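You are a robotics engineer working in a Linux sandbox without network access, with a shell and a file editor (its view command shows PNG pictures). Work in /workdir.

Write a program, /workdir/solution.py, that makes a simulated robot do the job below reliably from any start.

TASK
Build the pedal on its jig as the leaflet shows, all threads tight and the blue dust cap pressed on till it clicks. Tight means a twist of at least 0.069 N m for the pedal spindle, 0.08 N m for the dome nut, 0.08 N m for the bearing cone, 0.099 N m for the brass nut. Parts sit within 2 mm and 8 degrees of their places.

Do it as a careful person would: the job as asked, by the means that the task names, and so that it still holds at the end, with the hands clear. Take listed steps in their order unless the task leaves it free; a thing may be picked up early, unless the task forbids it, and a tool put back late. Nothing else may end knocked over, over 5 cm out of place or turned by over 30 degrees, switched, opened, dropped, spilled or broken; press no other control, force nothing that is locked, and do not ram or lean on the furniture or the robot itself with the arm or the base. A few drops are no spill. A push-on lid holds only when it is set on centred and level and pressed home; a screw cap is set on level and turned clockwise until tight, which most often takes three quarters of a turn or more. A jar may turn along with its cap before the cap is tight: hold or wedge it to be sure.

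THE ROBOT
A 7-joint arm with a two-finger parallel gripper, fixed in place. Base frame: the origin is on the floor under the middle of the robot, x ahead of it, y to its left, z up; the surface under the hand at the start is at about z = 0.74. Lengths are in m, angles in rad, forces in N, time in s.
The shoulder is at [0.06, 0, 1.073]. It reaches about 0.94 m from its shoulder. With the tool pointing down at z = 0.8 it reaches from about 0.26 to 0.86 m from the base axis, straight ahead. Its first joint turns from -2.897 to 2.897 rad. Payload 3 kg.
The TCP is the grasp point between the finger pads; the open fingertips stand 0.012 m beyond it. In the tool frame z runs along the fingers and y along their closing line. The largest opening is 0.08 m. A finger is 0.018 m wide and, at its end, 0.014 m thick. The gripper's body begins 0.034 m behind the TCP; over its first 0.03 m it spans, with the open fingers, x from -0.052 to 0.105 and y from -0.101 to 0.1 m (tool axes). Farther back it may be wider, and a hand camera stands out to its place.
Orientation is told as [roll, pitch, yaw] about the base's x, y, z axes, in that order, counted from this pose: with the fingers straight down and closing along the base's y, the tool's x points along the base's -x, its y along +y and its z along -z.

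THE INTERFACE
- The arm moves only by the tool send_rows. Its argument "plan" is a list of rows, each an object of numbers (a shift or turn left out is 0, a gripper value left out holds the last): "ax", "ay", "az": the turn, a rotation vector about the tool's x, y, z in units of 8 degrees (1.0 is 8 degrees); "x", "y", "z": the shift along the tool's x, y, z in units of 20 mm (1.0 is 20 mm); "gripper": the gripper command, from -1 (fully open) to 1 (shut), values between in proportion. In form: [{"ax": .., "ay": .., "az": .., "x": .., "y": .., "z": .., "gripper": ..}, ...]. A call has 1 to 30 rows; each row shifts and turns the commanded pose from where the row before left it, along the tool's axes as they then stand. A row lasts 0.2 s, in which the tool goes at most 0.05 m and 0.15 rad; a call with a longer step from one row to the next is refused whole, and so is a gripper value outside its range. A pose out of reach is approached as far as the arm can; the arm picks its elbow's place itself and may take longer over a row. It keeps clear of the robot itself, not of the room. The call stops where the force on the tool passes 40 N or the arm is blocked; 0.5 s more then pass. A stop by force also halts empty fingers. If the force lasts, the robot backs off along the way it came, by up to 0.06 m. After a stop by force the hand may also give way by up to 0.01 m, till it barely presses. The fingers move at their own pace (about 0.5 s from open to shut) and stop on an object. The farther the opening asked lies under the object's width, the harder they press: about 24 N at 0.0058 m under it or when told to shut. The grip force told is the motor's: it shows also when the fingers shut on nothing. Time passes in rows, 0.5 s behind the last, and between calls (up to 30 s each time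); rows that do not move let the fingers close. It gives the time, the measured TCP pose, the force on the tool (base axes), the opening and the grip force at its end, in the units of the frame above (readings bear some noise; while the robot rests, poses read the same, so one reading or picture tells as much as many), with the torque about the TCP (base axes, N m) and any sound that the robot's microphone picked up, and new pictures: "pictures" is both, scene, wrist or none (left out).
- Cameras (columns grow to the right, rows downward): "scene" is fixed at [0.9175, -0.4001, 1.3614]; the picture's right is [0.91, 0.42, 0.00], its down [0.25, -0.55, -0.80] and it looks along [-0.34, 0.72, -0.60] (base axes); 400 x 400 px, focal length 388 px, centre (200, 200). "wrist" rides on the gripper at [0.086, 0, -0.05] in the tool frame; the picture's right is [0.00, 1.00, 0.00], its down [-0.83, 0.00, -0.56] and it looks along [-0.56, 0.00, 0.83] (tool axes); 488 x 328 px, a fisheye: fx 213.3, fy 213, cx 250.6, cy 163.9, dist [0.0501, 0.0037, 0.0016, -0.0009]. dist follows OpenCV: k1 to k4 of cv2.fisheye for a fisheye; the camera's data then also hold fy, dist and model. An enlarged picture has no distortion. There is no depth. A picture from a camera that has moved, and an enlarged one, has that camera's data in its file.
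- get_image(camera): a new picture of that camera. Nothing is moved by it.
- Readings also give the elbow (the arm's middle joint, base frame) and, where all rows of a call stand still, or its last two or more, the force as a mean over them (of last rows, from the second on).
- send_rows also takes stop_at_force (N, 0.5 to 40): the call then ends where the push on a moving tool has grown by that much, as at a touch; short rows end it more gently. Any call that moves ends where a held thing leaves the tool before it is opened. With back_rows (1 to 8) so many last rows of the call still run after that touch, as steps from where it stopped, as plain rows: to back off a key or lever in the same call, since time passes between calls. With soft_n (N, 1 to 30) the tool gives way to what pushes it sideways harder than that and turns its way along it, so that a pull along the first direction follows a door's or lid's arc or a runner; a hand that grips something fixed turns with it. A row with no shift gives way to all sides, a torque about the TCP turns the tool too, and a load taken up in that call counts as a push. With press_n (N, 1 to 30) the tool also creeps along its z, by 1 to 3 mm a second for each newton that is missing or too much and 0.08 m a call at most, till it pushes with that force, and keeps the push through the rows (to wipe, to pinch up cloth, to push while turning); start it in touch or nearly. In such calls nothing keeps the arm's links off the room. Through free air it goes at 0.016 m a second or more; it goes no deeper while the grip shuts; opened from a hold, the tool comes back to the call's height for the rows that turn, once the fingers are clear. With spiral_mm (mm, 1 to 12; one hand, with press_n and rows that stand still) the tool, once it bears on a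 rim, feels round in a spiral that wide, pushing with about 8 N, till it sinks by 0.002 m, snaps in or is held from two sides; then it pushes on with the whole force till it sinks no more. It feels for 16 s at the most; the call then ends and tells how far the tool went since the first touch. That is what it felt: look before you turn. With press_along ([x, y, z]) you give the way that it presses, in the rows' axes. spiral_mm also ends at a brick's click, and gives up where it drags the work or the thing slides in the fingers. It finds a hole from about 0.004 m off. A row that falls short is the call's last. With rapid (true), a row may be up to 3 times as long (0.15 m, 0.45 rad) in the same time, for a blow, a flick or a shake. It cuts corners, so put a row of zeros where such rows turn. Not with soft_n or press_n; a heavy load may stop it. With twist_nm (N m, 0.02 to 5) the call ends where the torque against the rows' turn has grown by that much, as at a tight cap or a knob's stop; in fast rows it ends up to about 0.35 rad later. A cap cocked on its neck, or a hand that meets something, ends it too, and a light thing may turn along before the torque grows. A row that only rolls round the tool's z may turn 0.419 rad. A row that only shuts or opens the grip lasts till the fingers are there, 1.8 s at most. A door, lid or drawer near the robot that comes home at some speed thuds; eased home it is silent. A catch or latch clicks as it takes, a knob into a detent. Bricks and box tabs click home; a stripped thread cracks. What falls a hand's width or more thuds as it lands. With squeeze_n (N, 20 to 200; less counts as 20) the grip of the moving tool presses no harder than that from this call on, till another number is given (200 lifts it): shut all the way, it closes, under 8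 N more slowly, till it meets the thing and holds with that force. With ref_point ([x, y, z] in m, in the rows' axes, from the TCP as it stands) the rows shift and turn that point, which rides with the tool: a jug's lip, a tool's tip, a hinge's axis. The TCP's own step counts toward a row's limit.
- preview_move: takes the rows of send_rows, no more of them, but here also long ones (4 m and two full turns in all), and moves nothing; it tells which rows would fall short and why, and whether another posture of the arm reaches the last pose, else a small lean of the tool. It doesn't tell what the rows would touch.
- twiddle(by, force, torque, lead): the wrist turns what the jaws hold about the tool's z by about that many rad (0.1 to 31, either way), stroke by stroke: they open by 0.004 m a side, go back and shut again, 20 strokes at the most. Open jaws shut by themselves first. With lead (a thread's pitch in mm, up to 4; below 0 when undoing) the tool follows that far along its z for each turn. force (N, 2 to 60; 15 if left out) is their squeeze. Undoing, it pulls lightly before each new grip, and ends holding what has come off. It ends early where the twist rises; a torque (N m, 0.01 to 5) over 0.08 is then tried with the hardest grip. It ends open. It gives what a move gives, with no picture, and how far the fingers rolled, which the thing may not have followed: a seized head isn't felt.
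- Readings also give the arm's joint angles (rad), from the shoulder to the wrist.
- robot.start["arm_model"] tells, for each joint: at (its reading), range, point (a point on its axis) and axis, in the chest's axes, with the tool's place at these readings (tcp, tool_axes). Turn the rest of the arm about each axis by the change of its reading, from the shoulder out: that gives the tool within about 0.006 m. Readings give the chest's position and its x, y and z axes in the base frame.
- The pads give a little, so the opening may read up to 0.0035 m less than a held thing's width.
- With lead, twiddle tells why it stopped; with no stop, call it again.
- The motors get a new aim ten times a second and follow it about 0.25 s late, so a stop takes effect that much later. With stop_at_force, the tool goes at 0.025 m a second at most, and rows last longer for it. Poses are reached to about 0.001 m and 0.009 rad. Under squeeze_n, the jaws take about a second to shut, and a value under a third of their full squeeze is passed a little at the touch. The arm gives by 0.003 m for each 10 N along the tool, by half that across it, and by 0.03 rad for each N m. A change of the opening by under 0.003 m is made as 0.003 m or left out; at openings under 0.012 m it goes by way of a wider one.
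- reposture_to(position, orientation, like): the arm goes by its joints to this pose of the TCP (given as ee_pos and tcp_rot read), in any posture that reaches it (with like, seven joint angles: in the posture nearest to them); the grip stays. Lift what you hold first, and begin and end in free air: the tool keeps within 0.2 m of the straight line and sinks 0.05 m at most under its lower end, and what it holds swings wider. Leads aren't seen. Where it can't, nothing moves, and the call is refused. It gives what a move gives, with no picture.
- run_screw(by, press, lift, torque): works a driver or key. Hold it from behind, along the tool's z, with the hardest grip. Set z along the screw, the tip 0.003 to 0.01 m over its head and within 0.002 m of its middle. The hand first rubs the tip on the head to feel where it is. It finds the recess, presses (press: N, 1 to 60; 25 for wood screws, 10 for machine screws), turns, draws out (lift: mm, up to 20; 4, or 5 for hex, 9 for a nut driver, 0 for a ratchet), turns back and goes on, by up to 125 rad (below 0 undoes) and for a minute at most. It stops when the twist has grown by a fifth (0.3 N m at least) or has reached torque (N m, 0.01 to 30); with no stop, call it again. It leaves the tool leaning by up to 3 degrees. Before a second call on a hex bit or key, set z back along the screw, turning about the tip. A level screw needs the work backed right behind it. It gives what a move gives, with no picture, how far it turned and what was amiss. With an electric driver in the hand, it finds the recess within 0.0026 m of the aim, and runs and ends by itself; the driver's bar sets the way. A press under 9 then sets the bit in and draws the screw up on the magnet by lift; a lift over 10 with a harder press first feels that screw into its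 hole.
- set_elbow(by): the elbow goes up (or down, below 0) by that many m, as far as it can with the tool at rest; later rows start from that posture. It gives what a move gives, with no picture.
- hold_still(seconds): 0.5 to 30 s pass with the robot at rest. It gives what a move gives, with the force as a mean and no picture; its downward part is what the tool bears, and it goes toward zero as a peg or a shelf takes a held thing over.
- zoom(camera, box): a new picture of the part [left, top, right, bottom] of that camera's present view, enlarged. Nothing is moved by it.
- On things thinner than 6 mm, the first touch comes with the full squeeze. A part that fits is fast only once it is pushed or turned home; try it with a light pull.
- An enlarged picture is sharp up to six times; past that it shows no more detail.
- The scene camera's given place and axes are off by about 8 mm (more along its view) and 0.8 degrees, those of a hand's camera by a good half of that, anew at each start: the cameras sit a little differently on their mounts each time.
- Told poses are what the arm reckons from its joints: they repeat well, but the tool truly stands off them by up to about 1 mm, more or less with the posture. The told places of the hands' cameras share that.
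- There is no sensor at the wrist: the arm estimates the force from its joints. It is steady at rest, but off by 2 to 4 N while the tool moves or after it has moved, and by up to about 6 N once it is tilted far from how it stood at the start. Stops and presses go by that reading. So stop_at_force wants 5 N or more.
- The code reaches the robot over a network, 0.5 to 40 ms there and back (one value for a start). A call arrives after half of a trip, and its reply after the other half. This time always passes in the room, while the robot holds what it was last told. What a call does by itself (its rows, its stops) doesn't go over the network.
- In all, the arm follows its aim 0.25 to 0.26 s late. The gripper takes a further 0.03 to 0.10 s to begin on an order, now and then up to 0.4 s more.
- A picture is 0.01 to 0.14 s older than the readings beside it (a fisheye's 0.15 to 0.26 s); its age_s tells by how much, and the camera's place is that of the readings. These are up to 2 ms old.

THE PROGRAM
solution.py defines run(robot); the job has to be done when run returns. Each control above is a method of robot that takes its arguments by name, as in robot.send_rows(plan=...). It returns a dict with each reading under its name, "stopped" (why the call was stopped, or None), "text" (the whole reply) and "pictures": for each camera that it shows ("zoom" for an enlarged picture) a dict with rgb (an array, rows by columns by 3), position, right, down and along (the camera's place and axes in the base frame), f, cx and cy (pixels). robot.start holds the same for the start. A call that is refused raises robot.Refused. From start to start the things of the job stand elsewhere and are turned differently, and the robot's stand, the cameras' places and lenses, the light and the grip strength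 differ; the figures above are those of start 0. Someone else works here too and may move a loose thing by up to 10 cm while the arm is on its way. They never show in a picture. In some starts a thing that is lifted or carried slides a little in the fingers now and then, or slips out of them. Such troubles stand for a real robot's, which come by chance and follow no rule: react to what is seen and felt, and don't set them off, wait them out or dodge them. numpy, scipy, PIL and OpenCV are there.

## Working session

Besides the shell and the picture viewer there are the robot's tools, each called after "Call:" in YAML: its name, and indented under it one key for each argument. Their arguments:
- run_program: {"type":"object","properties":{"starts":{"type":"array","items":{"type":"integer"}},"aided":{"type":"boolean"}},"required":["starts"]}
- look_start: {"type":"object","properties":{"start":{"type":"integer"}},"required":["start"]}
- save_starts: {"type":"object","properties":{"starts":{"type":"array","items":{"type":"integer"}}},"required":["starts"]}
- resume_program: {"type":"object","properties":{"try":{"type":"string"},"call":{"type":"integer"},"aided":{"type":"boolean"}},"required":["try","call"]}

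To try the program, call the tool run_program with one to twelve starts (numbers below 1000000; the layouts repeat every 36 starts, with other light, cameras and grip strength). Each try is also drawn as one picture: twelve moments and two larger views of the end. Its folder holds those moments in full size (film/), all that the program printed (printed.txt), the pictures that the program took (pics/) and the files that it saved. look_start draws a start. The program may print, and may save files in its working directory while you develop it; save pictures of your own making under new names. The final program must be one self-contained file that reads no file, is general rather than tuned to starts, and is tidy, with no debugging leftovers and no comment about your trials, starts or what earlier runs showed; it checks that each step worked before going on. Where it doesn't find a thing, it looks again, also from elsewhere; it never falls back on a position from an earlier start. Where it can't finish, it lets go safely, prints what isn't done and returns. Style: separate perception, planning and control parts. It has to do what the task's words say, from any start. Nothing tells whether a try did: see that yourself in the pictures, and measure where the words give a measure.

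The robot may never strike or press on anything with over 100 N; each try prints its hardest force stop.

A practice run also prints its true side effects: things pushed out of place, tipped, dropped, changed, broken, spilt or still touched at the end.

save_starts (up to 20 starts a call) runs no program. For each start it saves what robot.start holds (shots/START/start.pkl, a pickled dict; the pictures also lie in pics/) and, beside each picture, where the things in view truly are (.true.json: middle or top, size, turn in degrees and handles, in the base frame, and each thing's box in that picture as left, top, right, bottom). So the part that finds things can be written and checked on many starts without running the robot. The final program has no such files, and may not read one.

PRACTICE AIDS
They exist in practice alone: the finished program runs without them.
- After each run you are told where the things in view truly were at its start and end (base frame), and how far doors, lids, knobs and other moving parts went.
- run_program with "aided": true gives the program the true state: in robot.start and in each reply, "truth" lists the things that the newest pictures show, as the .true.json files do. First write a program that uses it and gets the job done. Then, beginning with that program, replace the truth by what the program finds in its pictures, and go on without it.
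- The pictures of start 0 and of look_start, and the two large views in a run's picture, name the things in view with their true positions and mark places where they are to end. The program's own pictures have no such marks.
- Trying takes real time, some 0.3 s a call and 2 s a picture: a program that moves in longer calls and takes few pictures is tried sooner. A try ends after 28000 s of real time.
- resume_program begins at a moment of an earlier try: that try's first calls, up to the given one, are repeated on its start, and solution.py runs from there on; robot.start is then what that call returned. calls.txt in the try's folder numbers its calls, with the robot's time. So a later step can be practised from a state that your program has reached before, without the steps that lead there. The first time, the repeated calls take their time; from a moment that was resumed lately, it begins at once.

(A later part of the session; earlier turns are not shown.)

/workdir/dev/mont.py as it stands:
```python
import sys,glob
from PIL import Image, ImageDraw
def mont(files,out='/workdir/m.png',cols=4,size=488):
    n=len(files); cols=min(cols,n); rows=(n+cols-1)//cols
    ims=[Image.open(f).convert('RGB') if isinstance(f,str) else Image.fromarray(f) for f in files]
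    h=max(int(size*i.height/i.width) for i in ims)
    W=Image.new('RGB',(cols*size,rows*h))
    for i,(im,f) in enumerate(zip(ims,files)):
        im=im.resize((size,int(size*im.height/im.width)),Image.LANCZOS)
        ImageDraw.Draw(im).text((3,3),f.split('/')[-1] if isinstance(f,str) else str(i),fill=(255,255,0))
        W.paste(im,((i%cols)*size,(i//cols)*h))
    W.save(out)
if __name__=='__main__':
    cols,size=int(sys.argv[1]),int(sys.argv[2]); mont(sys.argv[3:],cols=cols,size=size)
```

View /workdir/m.png

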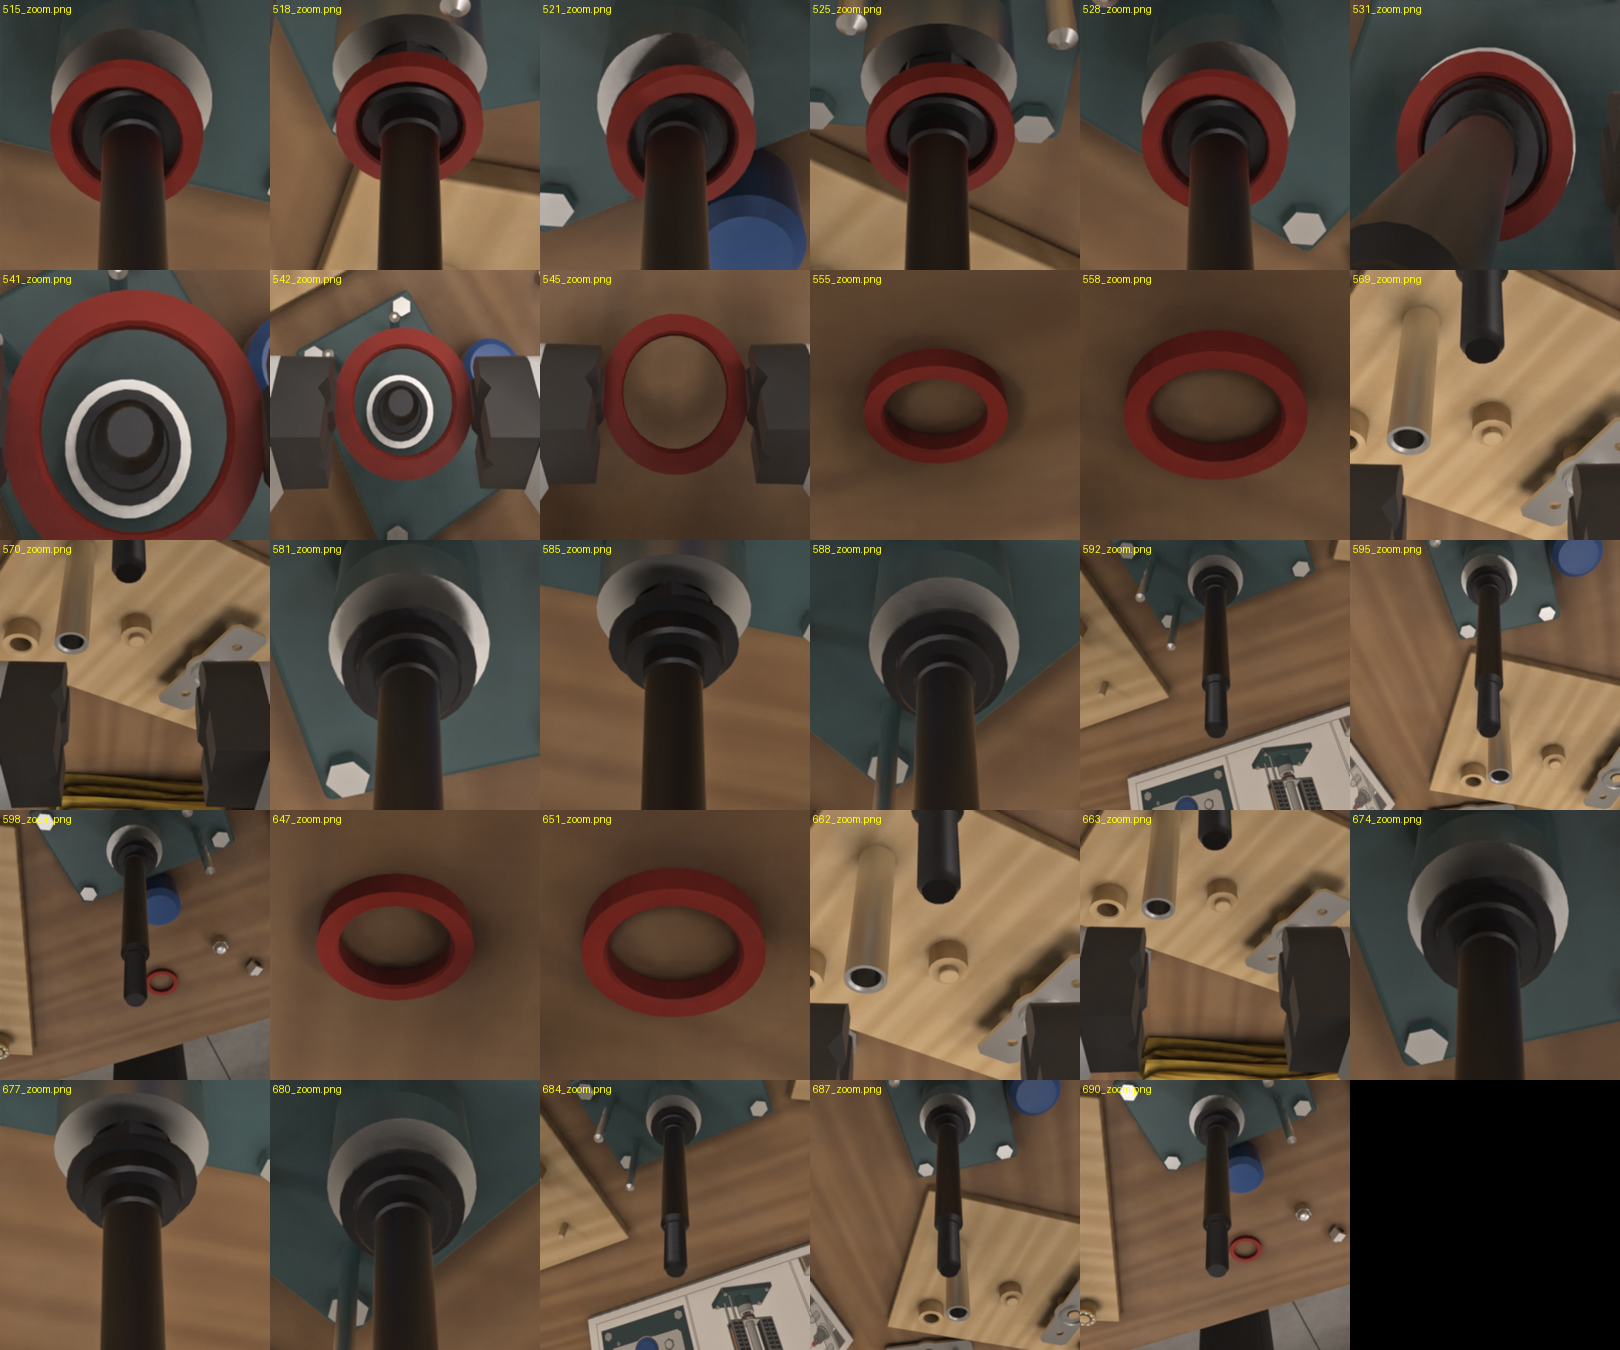

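```bash
cd /workdir
cp solution.py dev/sol053.py; cp -r src dev/src053
for d in runs/0{39,41,44,49,52}_start*; do echo "$(basename $d): $(awk '/== STEP 1 /{f=1} /== STEP 2 /{f=0} f' $d/log.txt 2>/dev/null| grep -E 'lower short|release|line #|TROUBLE|took' | sed -E 's/^ *[0-9]+ +[0-9]+ +//; s/lower short ([0-9.]+).*/sh\1/; s/release \([-0-9.]+ [-0-9.]+ ([0-9.]+) y[-0-9.]+ (t[0-9.]+)\)/rel\1\2/; s/line #[0-9]+ seal (s[0-9.]+) \([-0-9.]+ [-0-9.]+ ([0-9.]+) y[-0-9.]+ (t[0-9.]+).*/L\1,\2\3/; s/took (o[0-9.]+)\S* (F[0-9]+).*/\1\2/' | tr '\n' ' ' | cut -c1-200)"; done; python dev/mont.py 3 480 runs/053_start374/pics/5{15,18,21}_zoom.png $(ls runs/052_start3{29,32,34}/o*line_seal*)
```

```text
039_start216: o27.6F16 rel56.5t0.2 Ls0.87,55.7t0.1 
039_start218: o27.3F18 rel56.6t0.1 Ls0.86,55.7t0.1 
039_start219: o27.4F14 rel58.5t0.1 Ls0.88,55.7t0.1 
039_start220: o27.6F11 rel57.4t0.3 Ls0.88,55.7t0.1 
039_start221: o27.6F11 rel57.7t0.3 Ls0.87,55.7t0.1 
039_start223: o27.4F17 rel57.1t0.3 Ls0.92,55.7t0.1 
039_start224: o27.8F11 rel56.9t0.3 Ls0.79,55.7t0.1 
039_start225: o27.1F20 rel58.5t0.1 Ls0.86,55.7t0.0 
039_start227: o27.5F13 rel57.4t0.2 Ls0.89,55.7t0.1 
039_start229: o27.5F8 sh2.4 rel56.3t0.3 Ls0.87,55.7t0.0 
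039_start230: o27.5F13 rel58.3t0.2 Ls0.85,55.7t0.0 
039_start234: o27.6F19 rel56.3t0.1 Ls0.87,55.7t0.0 
041_start20: 
041_start21: o27.3F19 rel58.3t0.2 Ls0.84,55.7t0.1 
041_start22: o27.4F14 sh1.3 rel57.5t0.2 Ls0.85,55.7t0.1 
041_start23: o27.8F13 rel57.8t0.3 Ls0.89,55.7t0.0 
041_start24: o27.4F15 rel58.0t0.2 Ls0.68,55.7t0.0 
041_start25: 
041_start26: o27.5F17 rel57.2t0.2 Ls0.91,55.7t0.0 
041_start27: o27.2F19 rel56.0t0.1 Ls0.78,55.7t0.1 
041_start28: o27.3F17 rel56.4t0.2 Ls0.91,55.7t0.1 
041_start29: o27.3F14 rel57.3t0.2 Ls0.83,55.7t0.0 
041_start30: o27.4F13 rel58.3t0.0 Ls0.82,55.7t0.1 
041_start31: o27.2F15 rel57.4t0.4 Ls0.82,55.7t0.1 
044_start254: o27.6F9 rel57.2t0.1 Ls0.89,55.7t0.0 
044_start262: o27.4F17 rel57.5t0.2 Ls0.90,55.7t0.1 
044_start264: o27.6F11 rel58.8t0.3 Ls0.90,55.7t0.1 
044_start267: o27.4F15 rel58.3t0.2 Ls0.84,55.7t0.0 
044_start268: o27.5F12 sh1.4 rel57.9t0.1 Ls0.88,55.7t0.0 
044_start269: o27.6F13 rel58.6t0.2 Ls0.89,55.7t0.1 
044_start32: o27.3F9 sh1.5 sh1.2 sh3.5 TROUBLE the seal slipped out of the jaws o23.4 F0.0 Ls0.78,58.5t18.5 Ls0.77,58.3t17.8 o27.7F9 sh1.8 rel58.3t0.3 Ls0.74,55.3t0.2 
044_start33: o27.6F15 rel58.0t0.1 Ls0.82,55.7t0.1 
044_start34: 
044_start35: o27.4F19 rel57.7t0.2 Ls0.90,55.7t0.1 
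044_start56: o27.4F14 rel58.2t0.2 Ls0.80,55.7t0.0 
044_start60: o27.4F17 rel58.8t0.2 Ls0.86,55.7t0.1 
049_start1025: o27.6F16 rel57.9t0.1 Ls0.86,55.7t0.1 
049_start1035: o27.5F11 rel57.0t0.3 Ls0.74,55.7t0.1 
049_start1066: o27.4F18 TROUBLE the seal does not go onto its place o27.4 F17.5 sh10.4 sh6.7 sh10.3 sh6.8 rel7.5t21.7 TROUBLE there is no way to take the seal o80.0 F0.0 TROUBLE there is no way to take the seal o80.
049_start1076: o27.2F20 sh1.8 sh1.9 sh1.7 rel57.3t0.2 Ls0.87,55.7t0.1 
049_start288: o27.7F17 rel57.4t0.1 Ls0.90,55.7t0.0 
049_start290: o27.7F17 rel57.3t0.1 Ls0.81,55.7t0.0 
049_start292: o27.6F18 sh1.2 rel58.6t0.1 Ls0.89,55.7t0.1 
049_start295: o27.7F12 rel57.8t0.1 Ls0.84,55.7t0.0 
049_start308: o27.6F13 rel58.2t0.0 Ls0.90,55.7t0.1 
049_start312: o27.6F10 rel58.1t0.3 Ls0.86,55.7t0.0 
049_start313: o27.5F12 rel57.2t0.1 Ls0.76,55.7t0.1 
049_start34: o27.3F11 sh1.3 rel57.8t0.2 Ls0.82,55.7t0.0 
052_start1038: o27.4F18 rel56.3t0.3 Ls0.79,55.7t0.1 
052_start1057: o27.4F14 rel56.8t0.1 Ls0.86,55.7t0.1 
052_start1066: o27.6F17 rel56.6t0.3 Ls0.89,55.7t0.1 
052_start1073: o27.3F19 rel57.7t0.2 Ls0.91,55.7t0.1 
052_start1076: o27.2F19 sh1.2 sh1.5 rel58.2t0.1 Ls0.87,55.7t0.0 
052_start1079: o27.4F16 rel58.6t0.3 Ls0.91,55.7t0.1 
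052_start327: o27.6F14 rel57.7t0.2 Ls0.86,55.7t0.1 
052_start329: o27.3F17 sh1.5 rel58.8t0.3 Ls0.90,55.7t0.1 
052_start332: o27.3F12 rel58.7t0.2 Ls0.90,55.7t0.0 
052_start334: o27.6F11 rel58.4t0.2 Ls0.78,55.7t0.1 
052_start340: o27.4F17 rel57.9t0.2 Ls0.80,55.7t0.1 
052_start343: o27.3F18 TROUBLE the seal slipped out of the jaws o23.4 F0.1 Ls0.19,55.7t0.0 Ls0.20,55.7t0.0 o24.0F1 rel122.1t0.3 Ls0.91,55.7t0.0 
```

View /workdir/m.png

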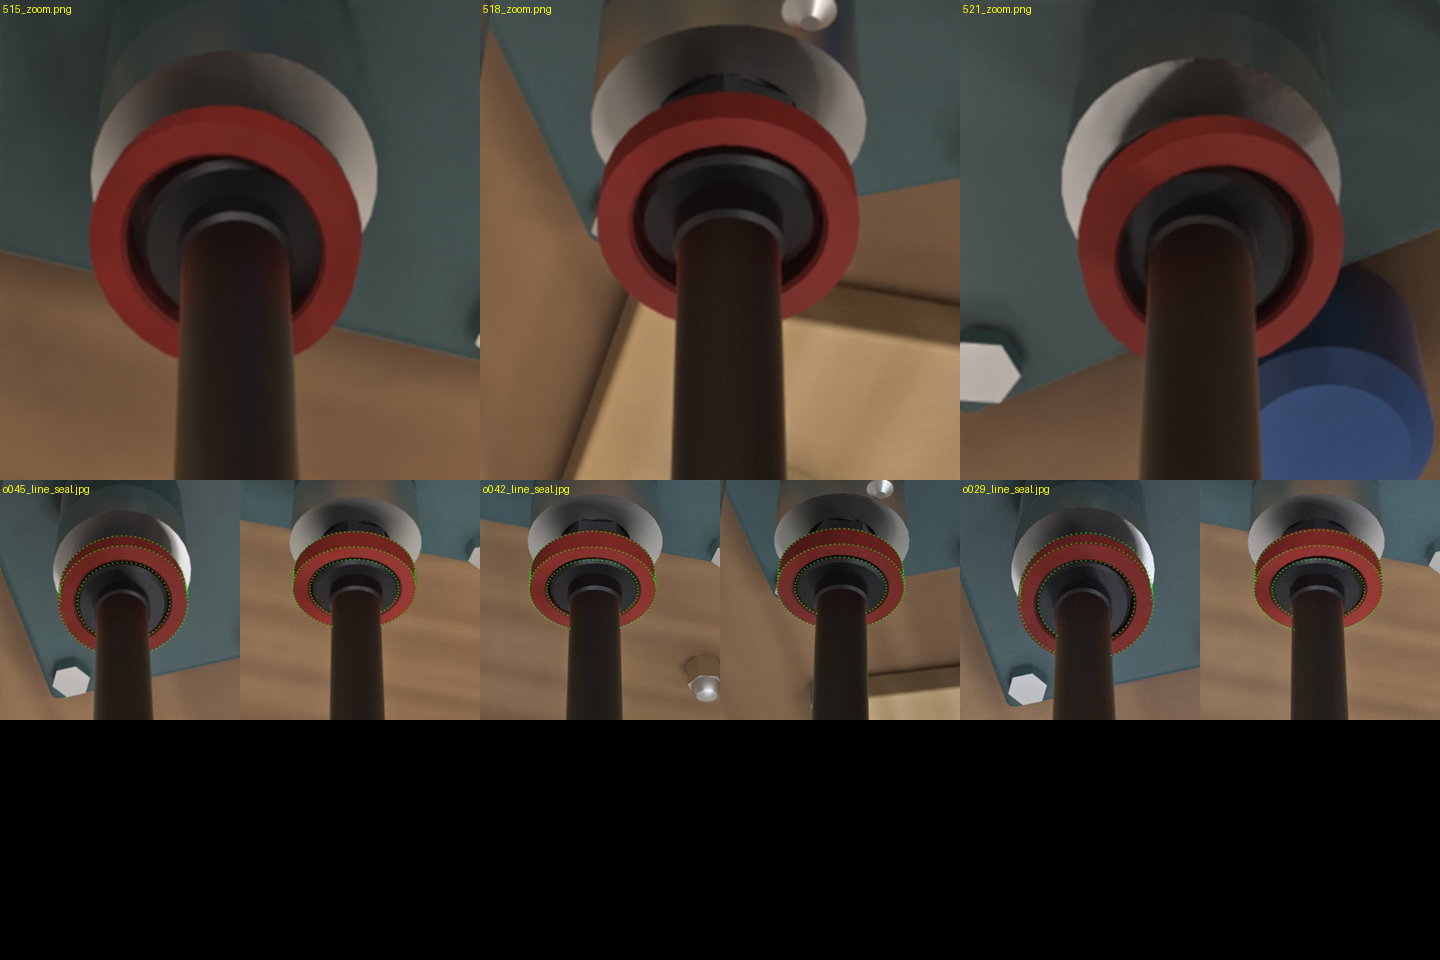

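```bash
cd /workdir; cat src/14_kinds.py; sed -n 1,300p src/44_grasp.py
```

```text
UNSEEN, WOOD, BOARD, METAL, BLACK, TEAL, BLUE, RED, AMBER, BRASS = range(10)


@dataclass(eq=False)
class Kind:
    """What there is to know about a sort of thing in order to find it and to take it."""

    shape: Shape
    colour: int
    period: int = 0         # degrees about its axis after which it looks the same; 0 if it is round
    rests: tuple = ()       # directions, other than its axis, that point up when it lies still
    pinches: tuple = ()     # closing line, width and contact points (mm) of each way to grip it; best first
    reversible: bool = False    # whether it works either way up
    squeeze: float = 200    # the hardest grip that it may get (N)
    soft: bool = False      # whether shut jaws would squash it
    give: float = 0         # the share of its width that it loses in a grip
    keyed: bool = False     # whether its holder sets its heading
    makeshifts: tuple = ()  # further pinches for when it has fallen between other things
    props: tuple = ()       # directions that point up when it has fallen onto its edge or against something
    marks: Shape = None     # of a part whose outline stays the same when it is turned over: what does change

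    def orientations(self, step, ups=None):
        """Its attitudes on a level surface, about `step` apart."""
        for up in ups or (Z, *self.rests, *self.props):
            on_end = abs(up[2]) == 1
            period = self.period * DEG if on_end else 2 * math.pi
            for share in steps(period, step)[1:]:
                yield rot(share * period * Z) @ turn_onto(up, Z)

    @property
    def slender(self):
        """Whether it is too thin to be stood on its end."""
        size = self.shape.high - self.shape.low
        return size.min() < 0.22 * size[2]

    def turns(self):
        """The turns about its axis that leave it looking the same."""
        return [Pose(R=rot(angle * DEG * Z)) for angle in range(0, 360, self.period or 15)]

    def twins(self):
        """The same with its reversals."""
        return self.turns + [pose.turned(math.pi * X, self.shape.centre) for pose in self.turns if self.reversible]

    def nearest_twin(self, pose, like):
        """Of the poses that look the same as `pose`, the one nearest to `like`."""
        pose = min((pose @ twin for twin in self.twins), key=lambda twin: twin.gap(like)[1])
        return pose if self.period else Pose(pose.p, turn_onto(like.R[:, 2], pose.R[:, 2]) @ like.R)

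    def nearest_rest(self, up):
        """The direction nearest to `up` (its own axes) that points up in one of its rests."""
        turns = [twin.R for twin in self.twins] + [rot(heading(up) * Z)] * (not self.period)
        return max((R @ unit(rest) for rest in (Z, *self.rests) for R in turns), key=lambda rest: rest @ up)


RING_PROPS = ((0.6, 0, 0.8), (0.92, 0, 0.39))
KINDS = {
    'spindle': Kind(spindle_shape(), BLACK, 0, [(1, 0, -0.09)], [(X, 10.8, [(0, 0, 96), (0, 0, 70)])],
                    makeshifts=[(X, 10.8, [(0, 0, 56), (0, 0, 83), (0, 0, 42)]), (X, 14, [(0, 0, 4)]),
                                (X, 7.7, [(0, 0, 117)])]),
    'seal': Kind(ring_shape(14.1, 10.1, 0, 4.5).done(), RED, 0, [], [(X, 28.2, [(0, 0, 2.6)])], True, 20, True,
                 props=(*RING_PROPS, X)),
    'cage': Kind(cage_shape(), BOARD, 0, [], [(X, 21.6, [(0, 0, 2.5)])], True, 20, props=RING_PROPS),
    'rod plate': Kind(rod_plate_shape(), METAL, 180, [(0, 0.98, -0.18), (0.98, 0, -0.19)],
                      [(X, 65.8, [(0, 0, 68), (0, 0, 50), (0, 0, 30)]), (Y, 5.8, [(30, 0, 66), (30, 0, 40)])]),
    'barrel': Kind(barrel_shape(), METAL, 0, [X], [(X, 17, [(0, 0, 61), (0, 0, 45)])], True,
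                   makeshifts=[(X, 17, [(0, 0, 35), (0, 0, 68)]), (Z, 70, [(0, 0, 35)])]),
    'block': Kind(block_shape(), BLACK, 360, [-Z, X, -X, Y, -Y],
                  [(Y, 25.4, [(3, 0, 60), (3, 0, 48), (3, 0, 35), (3, 0, 12)]),
                   (X, 28.7, [(3.35, 0, 60), (3.35, 0, 45), (3.35, 0, 15)]), (Z, 69.8, [(3, 0, 34.9)])],
                  give=0.028, marks=block_shape(marks_only=True)),
    'reflector': Kind(Shape().prism(box(3.8, 15.9), 0, 57.9).done(), AMBER, 180, [X],
                      [(X, 3.7, [(0, 0, 53.5)]), (Y, 15.6, [(0, 0, 55), (0, 0, 42), (1.9, 0, 46)]),
                       (X, 3.7, [(0, 5, 54.5)])], True, 20, keyed=True,
                      makeshifts=[(Y, 15.6, [(1.9, 0, 35), (1.9, 0, 55)]), (Z, 57.9, [(1.9, 0, 28.95)])]),
    'cup plate': Kind(cup_plate_shape(), METAL, 180, [-Z], [(Y, 34, [(0, 0, 2)]), (Y, 28.2, [(32, 0, 2)])],
                      makeshifts=[(Y, 33.5, [(6, 0, 2)]), (Y, 28.2, [(22, 0, 2), (41, 0, 2)]),
                                  (Z, 5.8, [(0, 10, 2.9)]), (Z, 2.5, [(26, 9, 1.25), (-26, 9, 1.25)])],
                      props=[(0, y, side * z) for y, z in ((0.5, 0.87), (0.87, 0.5)) for side in (1, -1)] + [Y]),
    'dome nut': Kind(dome_nut_shape(), METAL, 60, [-Z, X], [(X, 11, [(0, 0, 5.5)]), (Y, 12.7, [(0, 0, 5)])],
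                     makeshifts=[(Z, 12, [(0, 0, 6)])]),
    'cone': Kind(cone_shape(), BLACK, 60, [-Z, (0.96, 0, -0.29)], [(X, 15, [(0, 0, 9.5)]), (Y, 19.5, [(0, 0, 4)])],
                 makeshifts=[(Z, 12, [(0, 0, 6)])]),
    'washer': Kind(ring_shape(9, 4.8, 0, 2).done(), METAL, 0, [], [(X, 18, [(0, 0, 2)])], True, 20, props=RING_PROPS),
    'brass nut': Kind(Shape(1.0).prism(hexagon(13), 0, 7).circle(4.1, 7).circle(4.1, 0).done(), BRASS, 60,
                      [X], [(X, 13, [(0, 0, 5)]), (Y, 15, [(0, 0, 3.5)])], True,
                      makeshifts=[(Z, 7, [(0, 0, 3.5)])]),
    'cap': Kind(Shape().lathe([(15.5, 0), (15.5, 24.1), (12, 28.1)]).circle(14.05, 0).done(), BLUE, 0,
                [-Z, X], [(X, 31, [(0, 0, 19), (0, 0, 13), (0, 0, 7)])], squeeze=20, soft=True,
                makeshifts=[(Z, 28.1, [(0, 0, 14)])]),
}
JIG = Kind(jig_shape(), TEAL, 360)
LEAFLET = Kind(leaflet_shape(), METAL, 360)

# What each board carries when it is stocked: the part and the place of its foot (mm).
STOCK = ([('seal', -61, -94, 24), ('cage', -1, -94, 22), ('cage', 59, -94, 22), ('cup plate', -1, -42, 24),
          ('barrel', 39, 82, 10), ('spindle', -46, 82, 12), ('rod plate', -1, 17, 17.5)],
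         [('washer', 0, -40, 22), ('cone', -58, -40, 20), ('brass nut', 58, -40, 20), ('cap', 58, 20, 10),
          ('reflector', -57.5, 20.5, 10), ('reflector', 0.5, 20.5, 10), ('block', -48, 84, 10), ('block', 38, 83, 10),
          ('dome nut', -30, -93, 18), ('dome nut', 30, -93, 18)])
BOARDS = (Kind(board_shape([((-61, -94), (12, 24), (9, 28)), ((-1, -94), (9, 22), (5.2, 25)),
                            ((59, -94), (9, 22), (5.2, 25)), ((-1, -42), (9, 24), (4.5, 28)),
                            ((-1, 17), (10, 22), (4.8, 28)), ((39, 82), (5, 30)), ((-46, 82), (12, 31))]), BOARD),
          Kind(board_shape([((0, -40), (7.5, 22), (3.4, 24)), ((-58, -40), (5.3, 20), (3.3, 30)),
                            ((58, -40), (5.3, 20), (3.3, 26)), ((58, 20), (12, 17)),
                            ((-30, -93), (4.5, 18), (2.2, 23)), ((30, -93), (4.5, 18), (2.2, 23)),
                            ((-48, 84), (2.8, 25)), ((38, 83), (2.8, 25))],
                           holders=[(-57.5, 20.5), (0.5, 20.5)]), BOARD))
BLANK = board_shape([])
DECK = 10 * MM      # the thickness of the boards and of the jig's base

TIPS = 12 * MM      # how far the fingers reach beyond the TCP
FINGERS = {side: finger_shape(side) for side in (1, -1)}
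PALM = Shape().solid(box(56, 202), -100, box(50, 202), -34).done(halo=0)
HAND = hand_shape()
CAMERA_MOUNT = Pose(np.array([87.55, 0.61, -51.0]) * MM, rot([-0.46816, -0.46731, 1.51953]))


@dataclass(eq=False)
class Grip:
    """One way in which the jaws can hold a kind of part."""

    hold: Pose          # the part in the tool's frame
    contact: np.ndarray     # the point of the part that lies between the pads
    width: float
    cost: float = 0


@dataclass
class Stop:
    """A place where the jaws open or shut, reached by a straight way down."""

    tool: Pose
    rise: float         # length of the way down
    opening: float
    joints: np.ndarray
    cost: float
    onward: list        # poses through which the tool goes on from there


@dataclass
class Plan:
    pose: Pose          # the part's pose as the grip takes it
    grip: Grip
    pick: Stop
    place: Stop

    @property
    def cost(self):
        return self.grip.cost + self.pick.cost + self.place.cost


# Points of the pad (tool's x and z, mm) that can take the contact, and what each costs.
PADS = ((0, 4, 0), (0, 8, 0.3), (4.5, 8.5, 0.9), (-4.5, 8.5, 0.9), (5, 9.3, 2), (-5, 9.3, 2), (0, 10.5, 3),
        (5.5, 10.3, 4), (-5.5, 10.3, 4))
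# Gap between each open finger and the part, margin to other things, and what each costs.
ROOMS = ((5 * MM, 3.5 * MM, 0), (3 * MM, 1.6 * MM, 0.9), (4 * MM, 0.8 * MM, 2), (1.8 * MM, 0.8 * MM, 3))
EASY, HARD, UTMOST = 6, 18, 40  # costs of plans that are taken at once, after a detour, and if nothing else helps
HOVER = 22          # mm over its mate at which a part is looked at; it may have slid down in the jaws
BLADE_GAP = 2.5 * MM    # between a part and the blade that comes down behind it
SKEWS = (12, -12, 24, -24, 36, -36)     # degrees by which jaws that cannot come square to a part may turn it
QUARTERS = (0.25, 0.5, 0.75, 1)


@functools.cache
def grips(kind):
    found = []
    ranked = [*enumerate(kind.pinches), *enumerate(kind.makeshifts, 6)]
    for i, (line, width, points) in ranked:
        down = X if line[2] else -Z
        base = np.column_stack([np.cross(line, down), line, down])
        for j, point in enumerate(np.array(points) * MM):
            sides = (0, 180) if line[2] or point[:2].any() else (0,)
            for lean, side in itertools.product(range(-180, 180, 5), sides):
                R = base @ rot(lean * DEG * Y) @ rot(side * DEG * Z)
                for x, z, cost in PADS:
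                    hold = Pose(point - R @ [x * MM, 0, z * MM], R).inv()
                    found.append(Grip(hold, point, width * MM, 1.5 * i + 0.5 * j + cost))
    return found


@functools.cache
def stances(most, slant):
    """Leans of the hand up to `most` degrees, and its axes at each with the closing line at a slant either way."""
    angles = np.array(list(itertools.product(range(-most, most + 1, 5), {slant, -slant}))) * DEG
    return angles[:, 0], np.array([tool_axes(0, lean) @ rot(side * X) for lean, side in angles])


def lean_of(tool):
    return math.acos(np.clip(-tool.R[2, 2], -1, 1))


def wrist_cost(joints):
    """Prefers postures with the last joint near the middle of its range and the arm at ease."""
    return 0.08 * (joints[6] + 0.785) ** 2 + 0.15 * joints[2] ** 2 + strain(joints)


def shaft(tool):
    """Poses on the straight way down to one."""
    return [tool.shifted(height * MM * Z) for height in (0, 7, 15, 30, 50, 80, 120)]


def cheapest_stop(stops):
    return min(filter(None, stops), key=lambda stop: stop.cost, default=None)


class Planner:
    """Finds grips that suit both the place where a part lies and the place where it is to go."""

    def __init__(self, world, kinematics, caution=0.0):
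        self.world, self.kinematics = world, kinematics
        self.caution = caution  # room that the hand's body wants wherever it takes a part
        self.failures = []      # tool poses at which something went wrong

    def space(self, without=()):
        return Space(self.world, self.kinematics, self.world.bodies(without))

    def doubt(self, tool):
        """The cost of going where something went wrong before."""
        return sum(4 for failed in self.failures if np.dot(tool.gap(failed), (50, 3)) < 1)

    def fitting(self, part, step, limit=HARD, ignoring=()):
        """The best way to take a part straight to its step, or None."""
        space = self.space([part, *ignoring])
        return self.cheapest(space, part, lambda grip: self.lean_cost(grip, step.lean),
                             lambda grip: self.install(space, part, grip, step), limit)

    def transfer(self, part, ignoring=(), skews=SKEWS):
        """The best way to take a part to a roomy spot and leave it there more upright, or None."""
        space = self.space([part, *ignoring])
        spots = self.spots(part, space)
        best = functools.partial(self.cheapest, space, part, lambda grip: self.landing(grip, part.kind)[0],
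                                 lambda grip: next(self.set_downs(space, part, grip, spots), None), 60)
        plan = best() or best(skews)
        if plan and (plan.place.tool @ plan.grip.hold).tilt > 45 * DEG:
            least = math.inf
            for stop in itertools.islice(self.set_downs(space, part, plan.grip, spots), 30):
                pose = stop.tool @ plan.grip.hold
                cost = self.prospect(space, part, self.world.settled(part, pose) or pose)
                if cost + stop.cost < least:
                    plan.place, least = stop, cost + stop.cost
                if cost < 1:
                    break
        return plan

    def prospect(self, space, part, pose, depth=15):
        """How much dearer than in the open it will be to turn the part up from that pose."""
        def ending(grip):
            return self.lean_cost(grip) if part.kind.slender else self.landing(grip, part.kind)[0]

        alone = Space(self.world, self.kinematics, [(part.shape, pose)])
        options = sorted(((cost + ending(grip), seen_as, grip)
                          for cost, seen_as, grip in self.candidates(part.kind, pose)), key=rating)
        options = list(itertools.islice((option for option in options if self.clasps(alone, *option[1:])), depth))
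        feasible = (cost - options[0][0] for cost, seen_as, grip in options if self.pick(space, alone, seen_as, grip))
        return HARD if self.world.covered(part, pose) else next(feasible, HARD)

    def obstacle(self, part, step=None):
        """Another loose part without which this one could be moved, or fitted with ease; or None."""
        world = self.world
        near = world.seat(step).p if step else part.centre
        others = world.strays() if step else [other for other in world.loose() if other.pose and not other.kind.slender]
        others = [other for other in others if other is not part and np.linalg.norm((other.centre - near)[:2]) < 0.16]
        for other in sorted(others, key=lambda other: (world.on_peg(other), np.linalg.norm(other.centre - near))):
            if self.fitting(part, step, EASY, [other]) if step else self.transfer(part, [other]):
                return other
        return None

    def awkward(self):
        """Rehearses the steps to come. Gives the stray parts that would be hard to take or in the way."""
        world = copy.copy(self.world)
        world.parts = [part if part in world.built else copy.copy(part) for part in world.parts]
        world.built = list(world.built)
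        real, found = dict(zip(world.parts, self.world.parts)), []
        rehearsal = Planner(world, self.kinematics, caution=9 * MM)
        for step in STEPS[len(world.built):]:
            part = world.part_for(step)
            if part in world.strays() and not rehearsal.fitting(part, step, EASY):
                found.append(rehearsal.obstacle(part, step) or part)
                found[-1].pose = None
            part.pose = world.seat(step)
            world.built.append(part)
        return [real[part] for part in found]

    def cheapest(self, space, part, least_cost, place, limit, skews=(0,)):
        """The best plan that costs less than the limit. `place` gives the stop where a grip ends."""
        if self.world.covered(part, part.pose):
            return None
        alone = Space(self.world, self.kinematics, [(part.shape, part.pose)])
        place, best, patience = functools.cache(place), None, 20
        options = [(cost + least_cost(grip) + abs(skew) / 4, pose, grip, skew)
                   for cost, pose, grip in self.candidates(part.kind, part.pose) for skew in skews]
        for bound, pose, grip, skew in sorted(options, key=rating):
            if bound > limit or patience == 0:
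                break
            pick = self.pick(space, alone, pose, grip, skew)
            if pick and place(grip):
                plan, patience = Plan(pose, grip, pick, place(grip)), patience - 1
                if plan.cost < limit:
                    best, limit = plan, plan.cost
        return best

    def candidates(self, kind, pose):
        """Grips of a part in that pose that keep the hand above the table, with their least costs."""
        if not kind.period:
            toward = pose.R[2] if 10 * DEG < pose.tilt < 170 * DEG else self.world.jig.pose.R[:, 0] @ pose.R
            pose = pose @ Pose(R=rot(heading(toward) * Z))
        options = grips(kind)
        tools = [grip.hold.inv() for grip in options]
        Rs, ps = np.array([tool.R for tool in tools]), np.array([tool.p for tool in tools])
        outline = np.vstack([HAND.hull, FINGERS[1].hull, FINGERS[-1].hull])
        found = []
        for twin in kind.twins:
            seen_as = pose @ twin
            ups = seen_as.R[2] @ Rs
            lean, slant = np.arccos(np.clip(-ups[:, 2], -1, 1)), np.arcsin(np.clip(np.abs(ups[:, 1]), 0, 1))
            low = (ups @ outline.T).min(1) + seen_as(ps)[:, 2]
            for i in np.flatnonzero((lean < 66 * DEG) & (slant < 32 * DEG) & (low > self.world.level + 0.4 * MM)):
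                found.append((options[i].cost + self.pick_cost(lean[i], slant[i]), seen_as, options[i]))
        return found

    @staticmethod
    def pick_cost(lean, slant):
        return (lean / (30 * DEG)) ** 2 + lean / (60 * DEG) + (slant / (15 * DEG)) ** 2

    @staticmethod
    def lean_cost(grip, lean=0):
        """The cost of a grip that holds the part upright with the hand at another lean (degrees) than that one."""
        off = abs(lean_of(grip.hold) / DEG - lean)
        return (off / 25) ** 2 + off / 30 + 0.4 * (off > 1) if off < (11 if lean else 96) else math.inf

    @staticmethod
    def room(space, tools, width):
        """The best opening with which the hand fits at all the poses, and its cost; or None."""
        def fitting(gap, margin, cost):
            opening = width and min(max(width + 2 * gap, 0.0125), 0.08)
            return all(space.hand_fits(tool, opening, margin) for tool in tools) and (opening, cost)

        tightest = fitting(*ROOMS[-1])
        return next(filter(None, itertools.starmap(fitting, ROOMS[:-1])), tightest) if tightest else None

    @staticmethod
    def shade(space, tool, points):
        """The share of the points that other things hide from the hand's camera."""
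        return np.mean(hidden_from((tool @ CAMERA_MOUNT).p, points, space.bodies))

    def stop(self, space, tool, rise, width, cost, onward=()):
        """The stop at a tool pose, if the hand and the arm can get down to it."""
        room = self.kinematics.within_reach(tool) and self.room(space, shaft(tool) + list(onward), width)
        if not room:
            return None
        top = tool.shifted(rise * Z)
        joints = space.posture(top)
        postures = joints is not None and self.kinematics.follow(joints, between(top, tool, 0.05, 1) + list(onward))
        if not postures or not space.arm_fits(postures[-1]) or space.traps(top, joints):
            return None
        cost += room[1] + max(self.doubt(tool), self.doubt(top)) + max(map(wrist_cost, [joints, postures[-1]]))
        return Stop(tool, rise, room[0], joints, cost, onward)

    @staticmethod
    def clasps(alone, pose, grip):
        """Whether the hand can have that grip without meeting the part elsewhere, or the floor."""
        return alone.hand_fits(pose @ grip.hold.inv(), grip.width + 1.4 * MM, 0.4 * MM)

    def pick(self, space, alone, pose, grip, skew=0):
        """The stop for taking a part. With a skew, the jaws turn the part by so many degrees as they shut."""
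        taken, (shape, _) = pose.turned(skew * DEG * Z, pose(grip.contact)), alone.bodies[0]
        tool, width = taken @ grip.hold.inv(), min(grip.width + 0.8 * MM * abs(skew), 0.076)
        if not (self.kinematics.within_reach(tool) and space.hand_fits(tool, width + 3.6 * MM, 0.8 * MM)
                and self.clasps(alone, pose, grip)):
            return None
        if skew and (space.touches(shape, taken.shifted(2 * MM * Z), 0) or not alone.hand_fits(tool, width)):
            return None
        if self.caution and space.touches(HAND, tool, self.caution, 0):
            return None
        rise = max(pose(shape.hull)[:, 2].max() - tool.p[2] + 0.022, 0.02)
        cost = self.pick_cost(lean_of(tool), math.asin(abs(tool.R[2, 1]))) + abs(skew) / 4
        stop = self.stop(space, tool, rise, width, cost)
        way_up = (tool.shifted(share * rise * Z) for share in QUARTERS[:3])
        if stop is None or not all(alone.hand_fits(higher, stop.opening) for higher in way_up):
            return None
        stop.cost += 3 * self.shade(space, tool.shifted(rise * Z), pose(shape.core[:12]))
        return stop

    def install(self, space, part, grip, step):
        """The best stop at which the hand can let a part go onto the pedal."""
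        world = self.world
        depth = step.release - (step.deepest or step.seat)
        heights = step.release - depth * steps(depth, 2.5 if depth > 5 else 1)
        seats = [world.seat(step, height) for height in heights]
        crowd = Space(world, self.kinematics, [body for body in world.bodies(world.fixed()) if body in space.bodies])
        if any(crowd.touches(part.shape, seat, 3 * MM) for seat in seats[::-3]):
            return None
        if step.thread:
            return self.first_stroke(space, step, grip)
        found = []
        for turn in part.kind.turns[::1 if part.kind.period else 2]:
            tools = [seat @ turn @ grip.hold.inv() for seat in seats]
            for gap, margin, _ in ROOMS:
                fits = functools.partial(space.hand_fits, opening=grip.width + 2 * gap, margin=margin)
                free = list(itertools.takewhile(fits, tools))
                if free:
                    cost = 1.2 * (len(tools) - len(free)) / (len(tools) - 1) + self.lean_cost(grip, step.lean)
                    cost += 0.2 * abs(tools[0].R[:, 1] @ world.jig.pose.R[:, 0])
                    found.append((cost, free[-1], (step.entry + HOVER - heights[len(free) - 1]) * MM))
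        best = None
        for cost, tool, rise in sorted(found, key=rating):
            stop = (best is None or cost < best.cost) and self.stop(space, tool, rise, grip.width, cost)
            if stop:
                stop.cost += self.shade(space, tool, seats[-1](part.shape.core[:12]))
                best = stop if best is None or stop.cost < best.cost else best
        return best

    def first_stroke(self, space, step, grip):
        """The stop at which a held part meets its thread, with room to give it the first turn."""
        tool = self.world.seat(step, step.thread.bites) @ grip.hold.inv()
```

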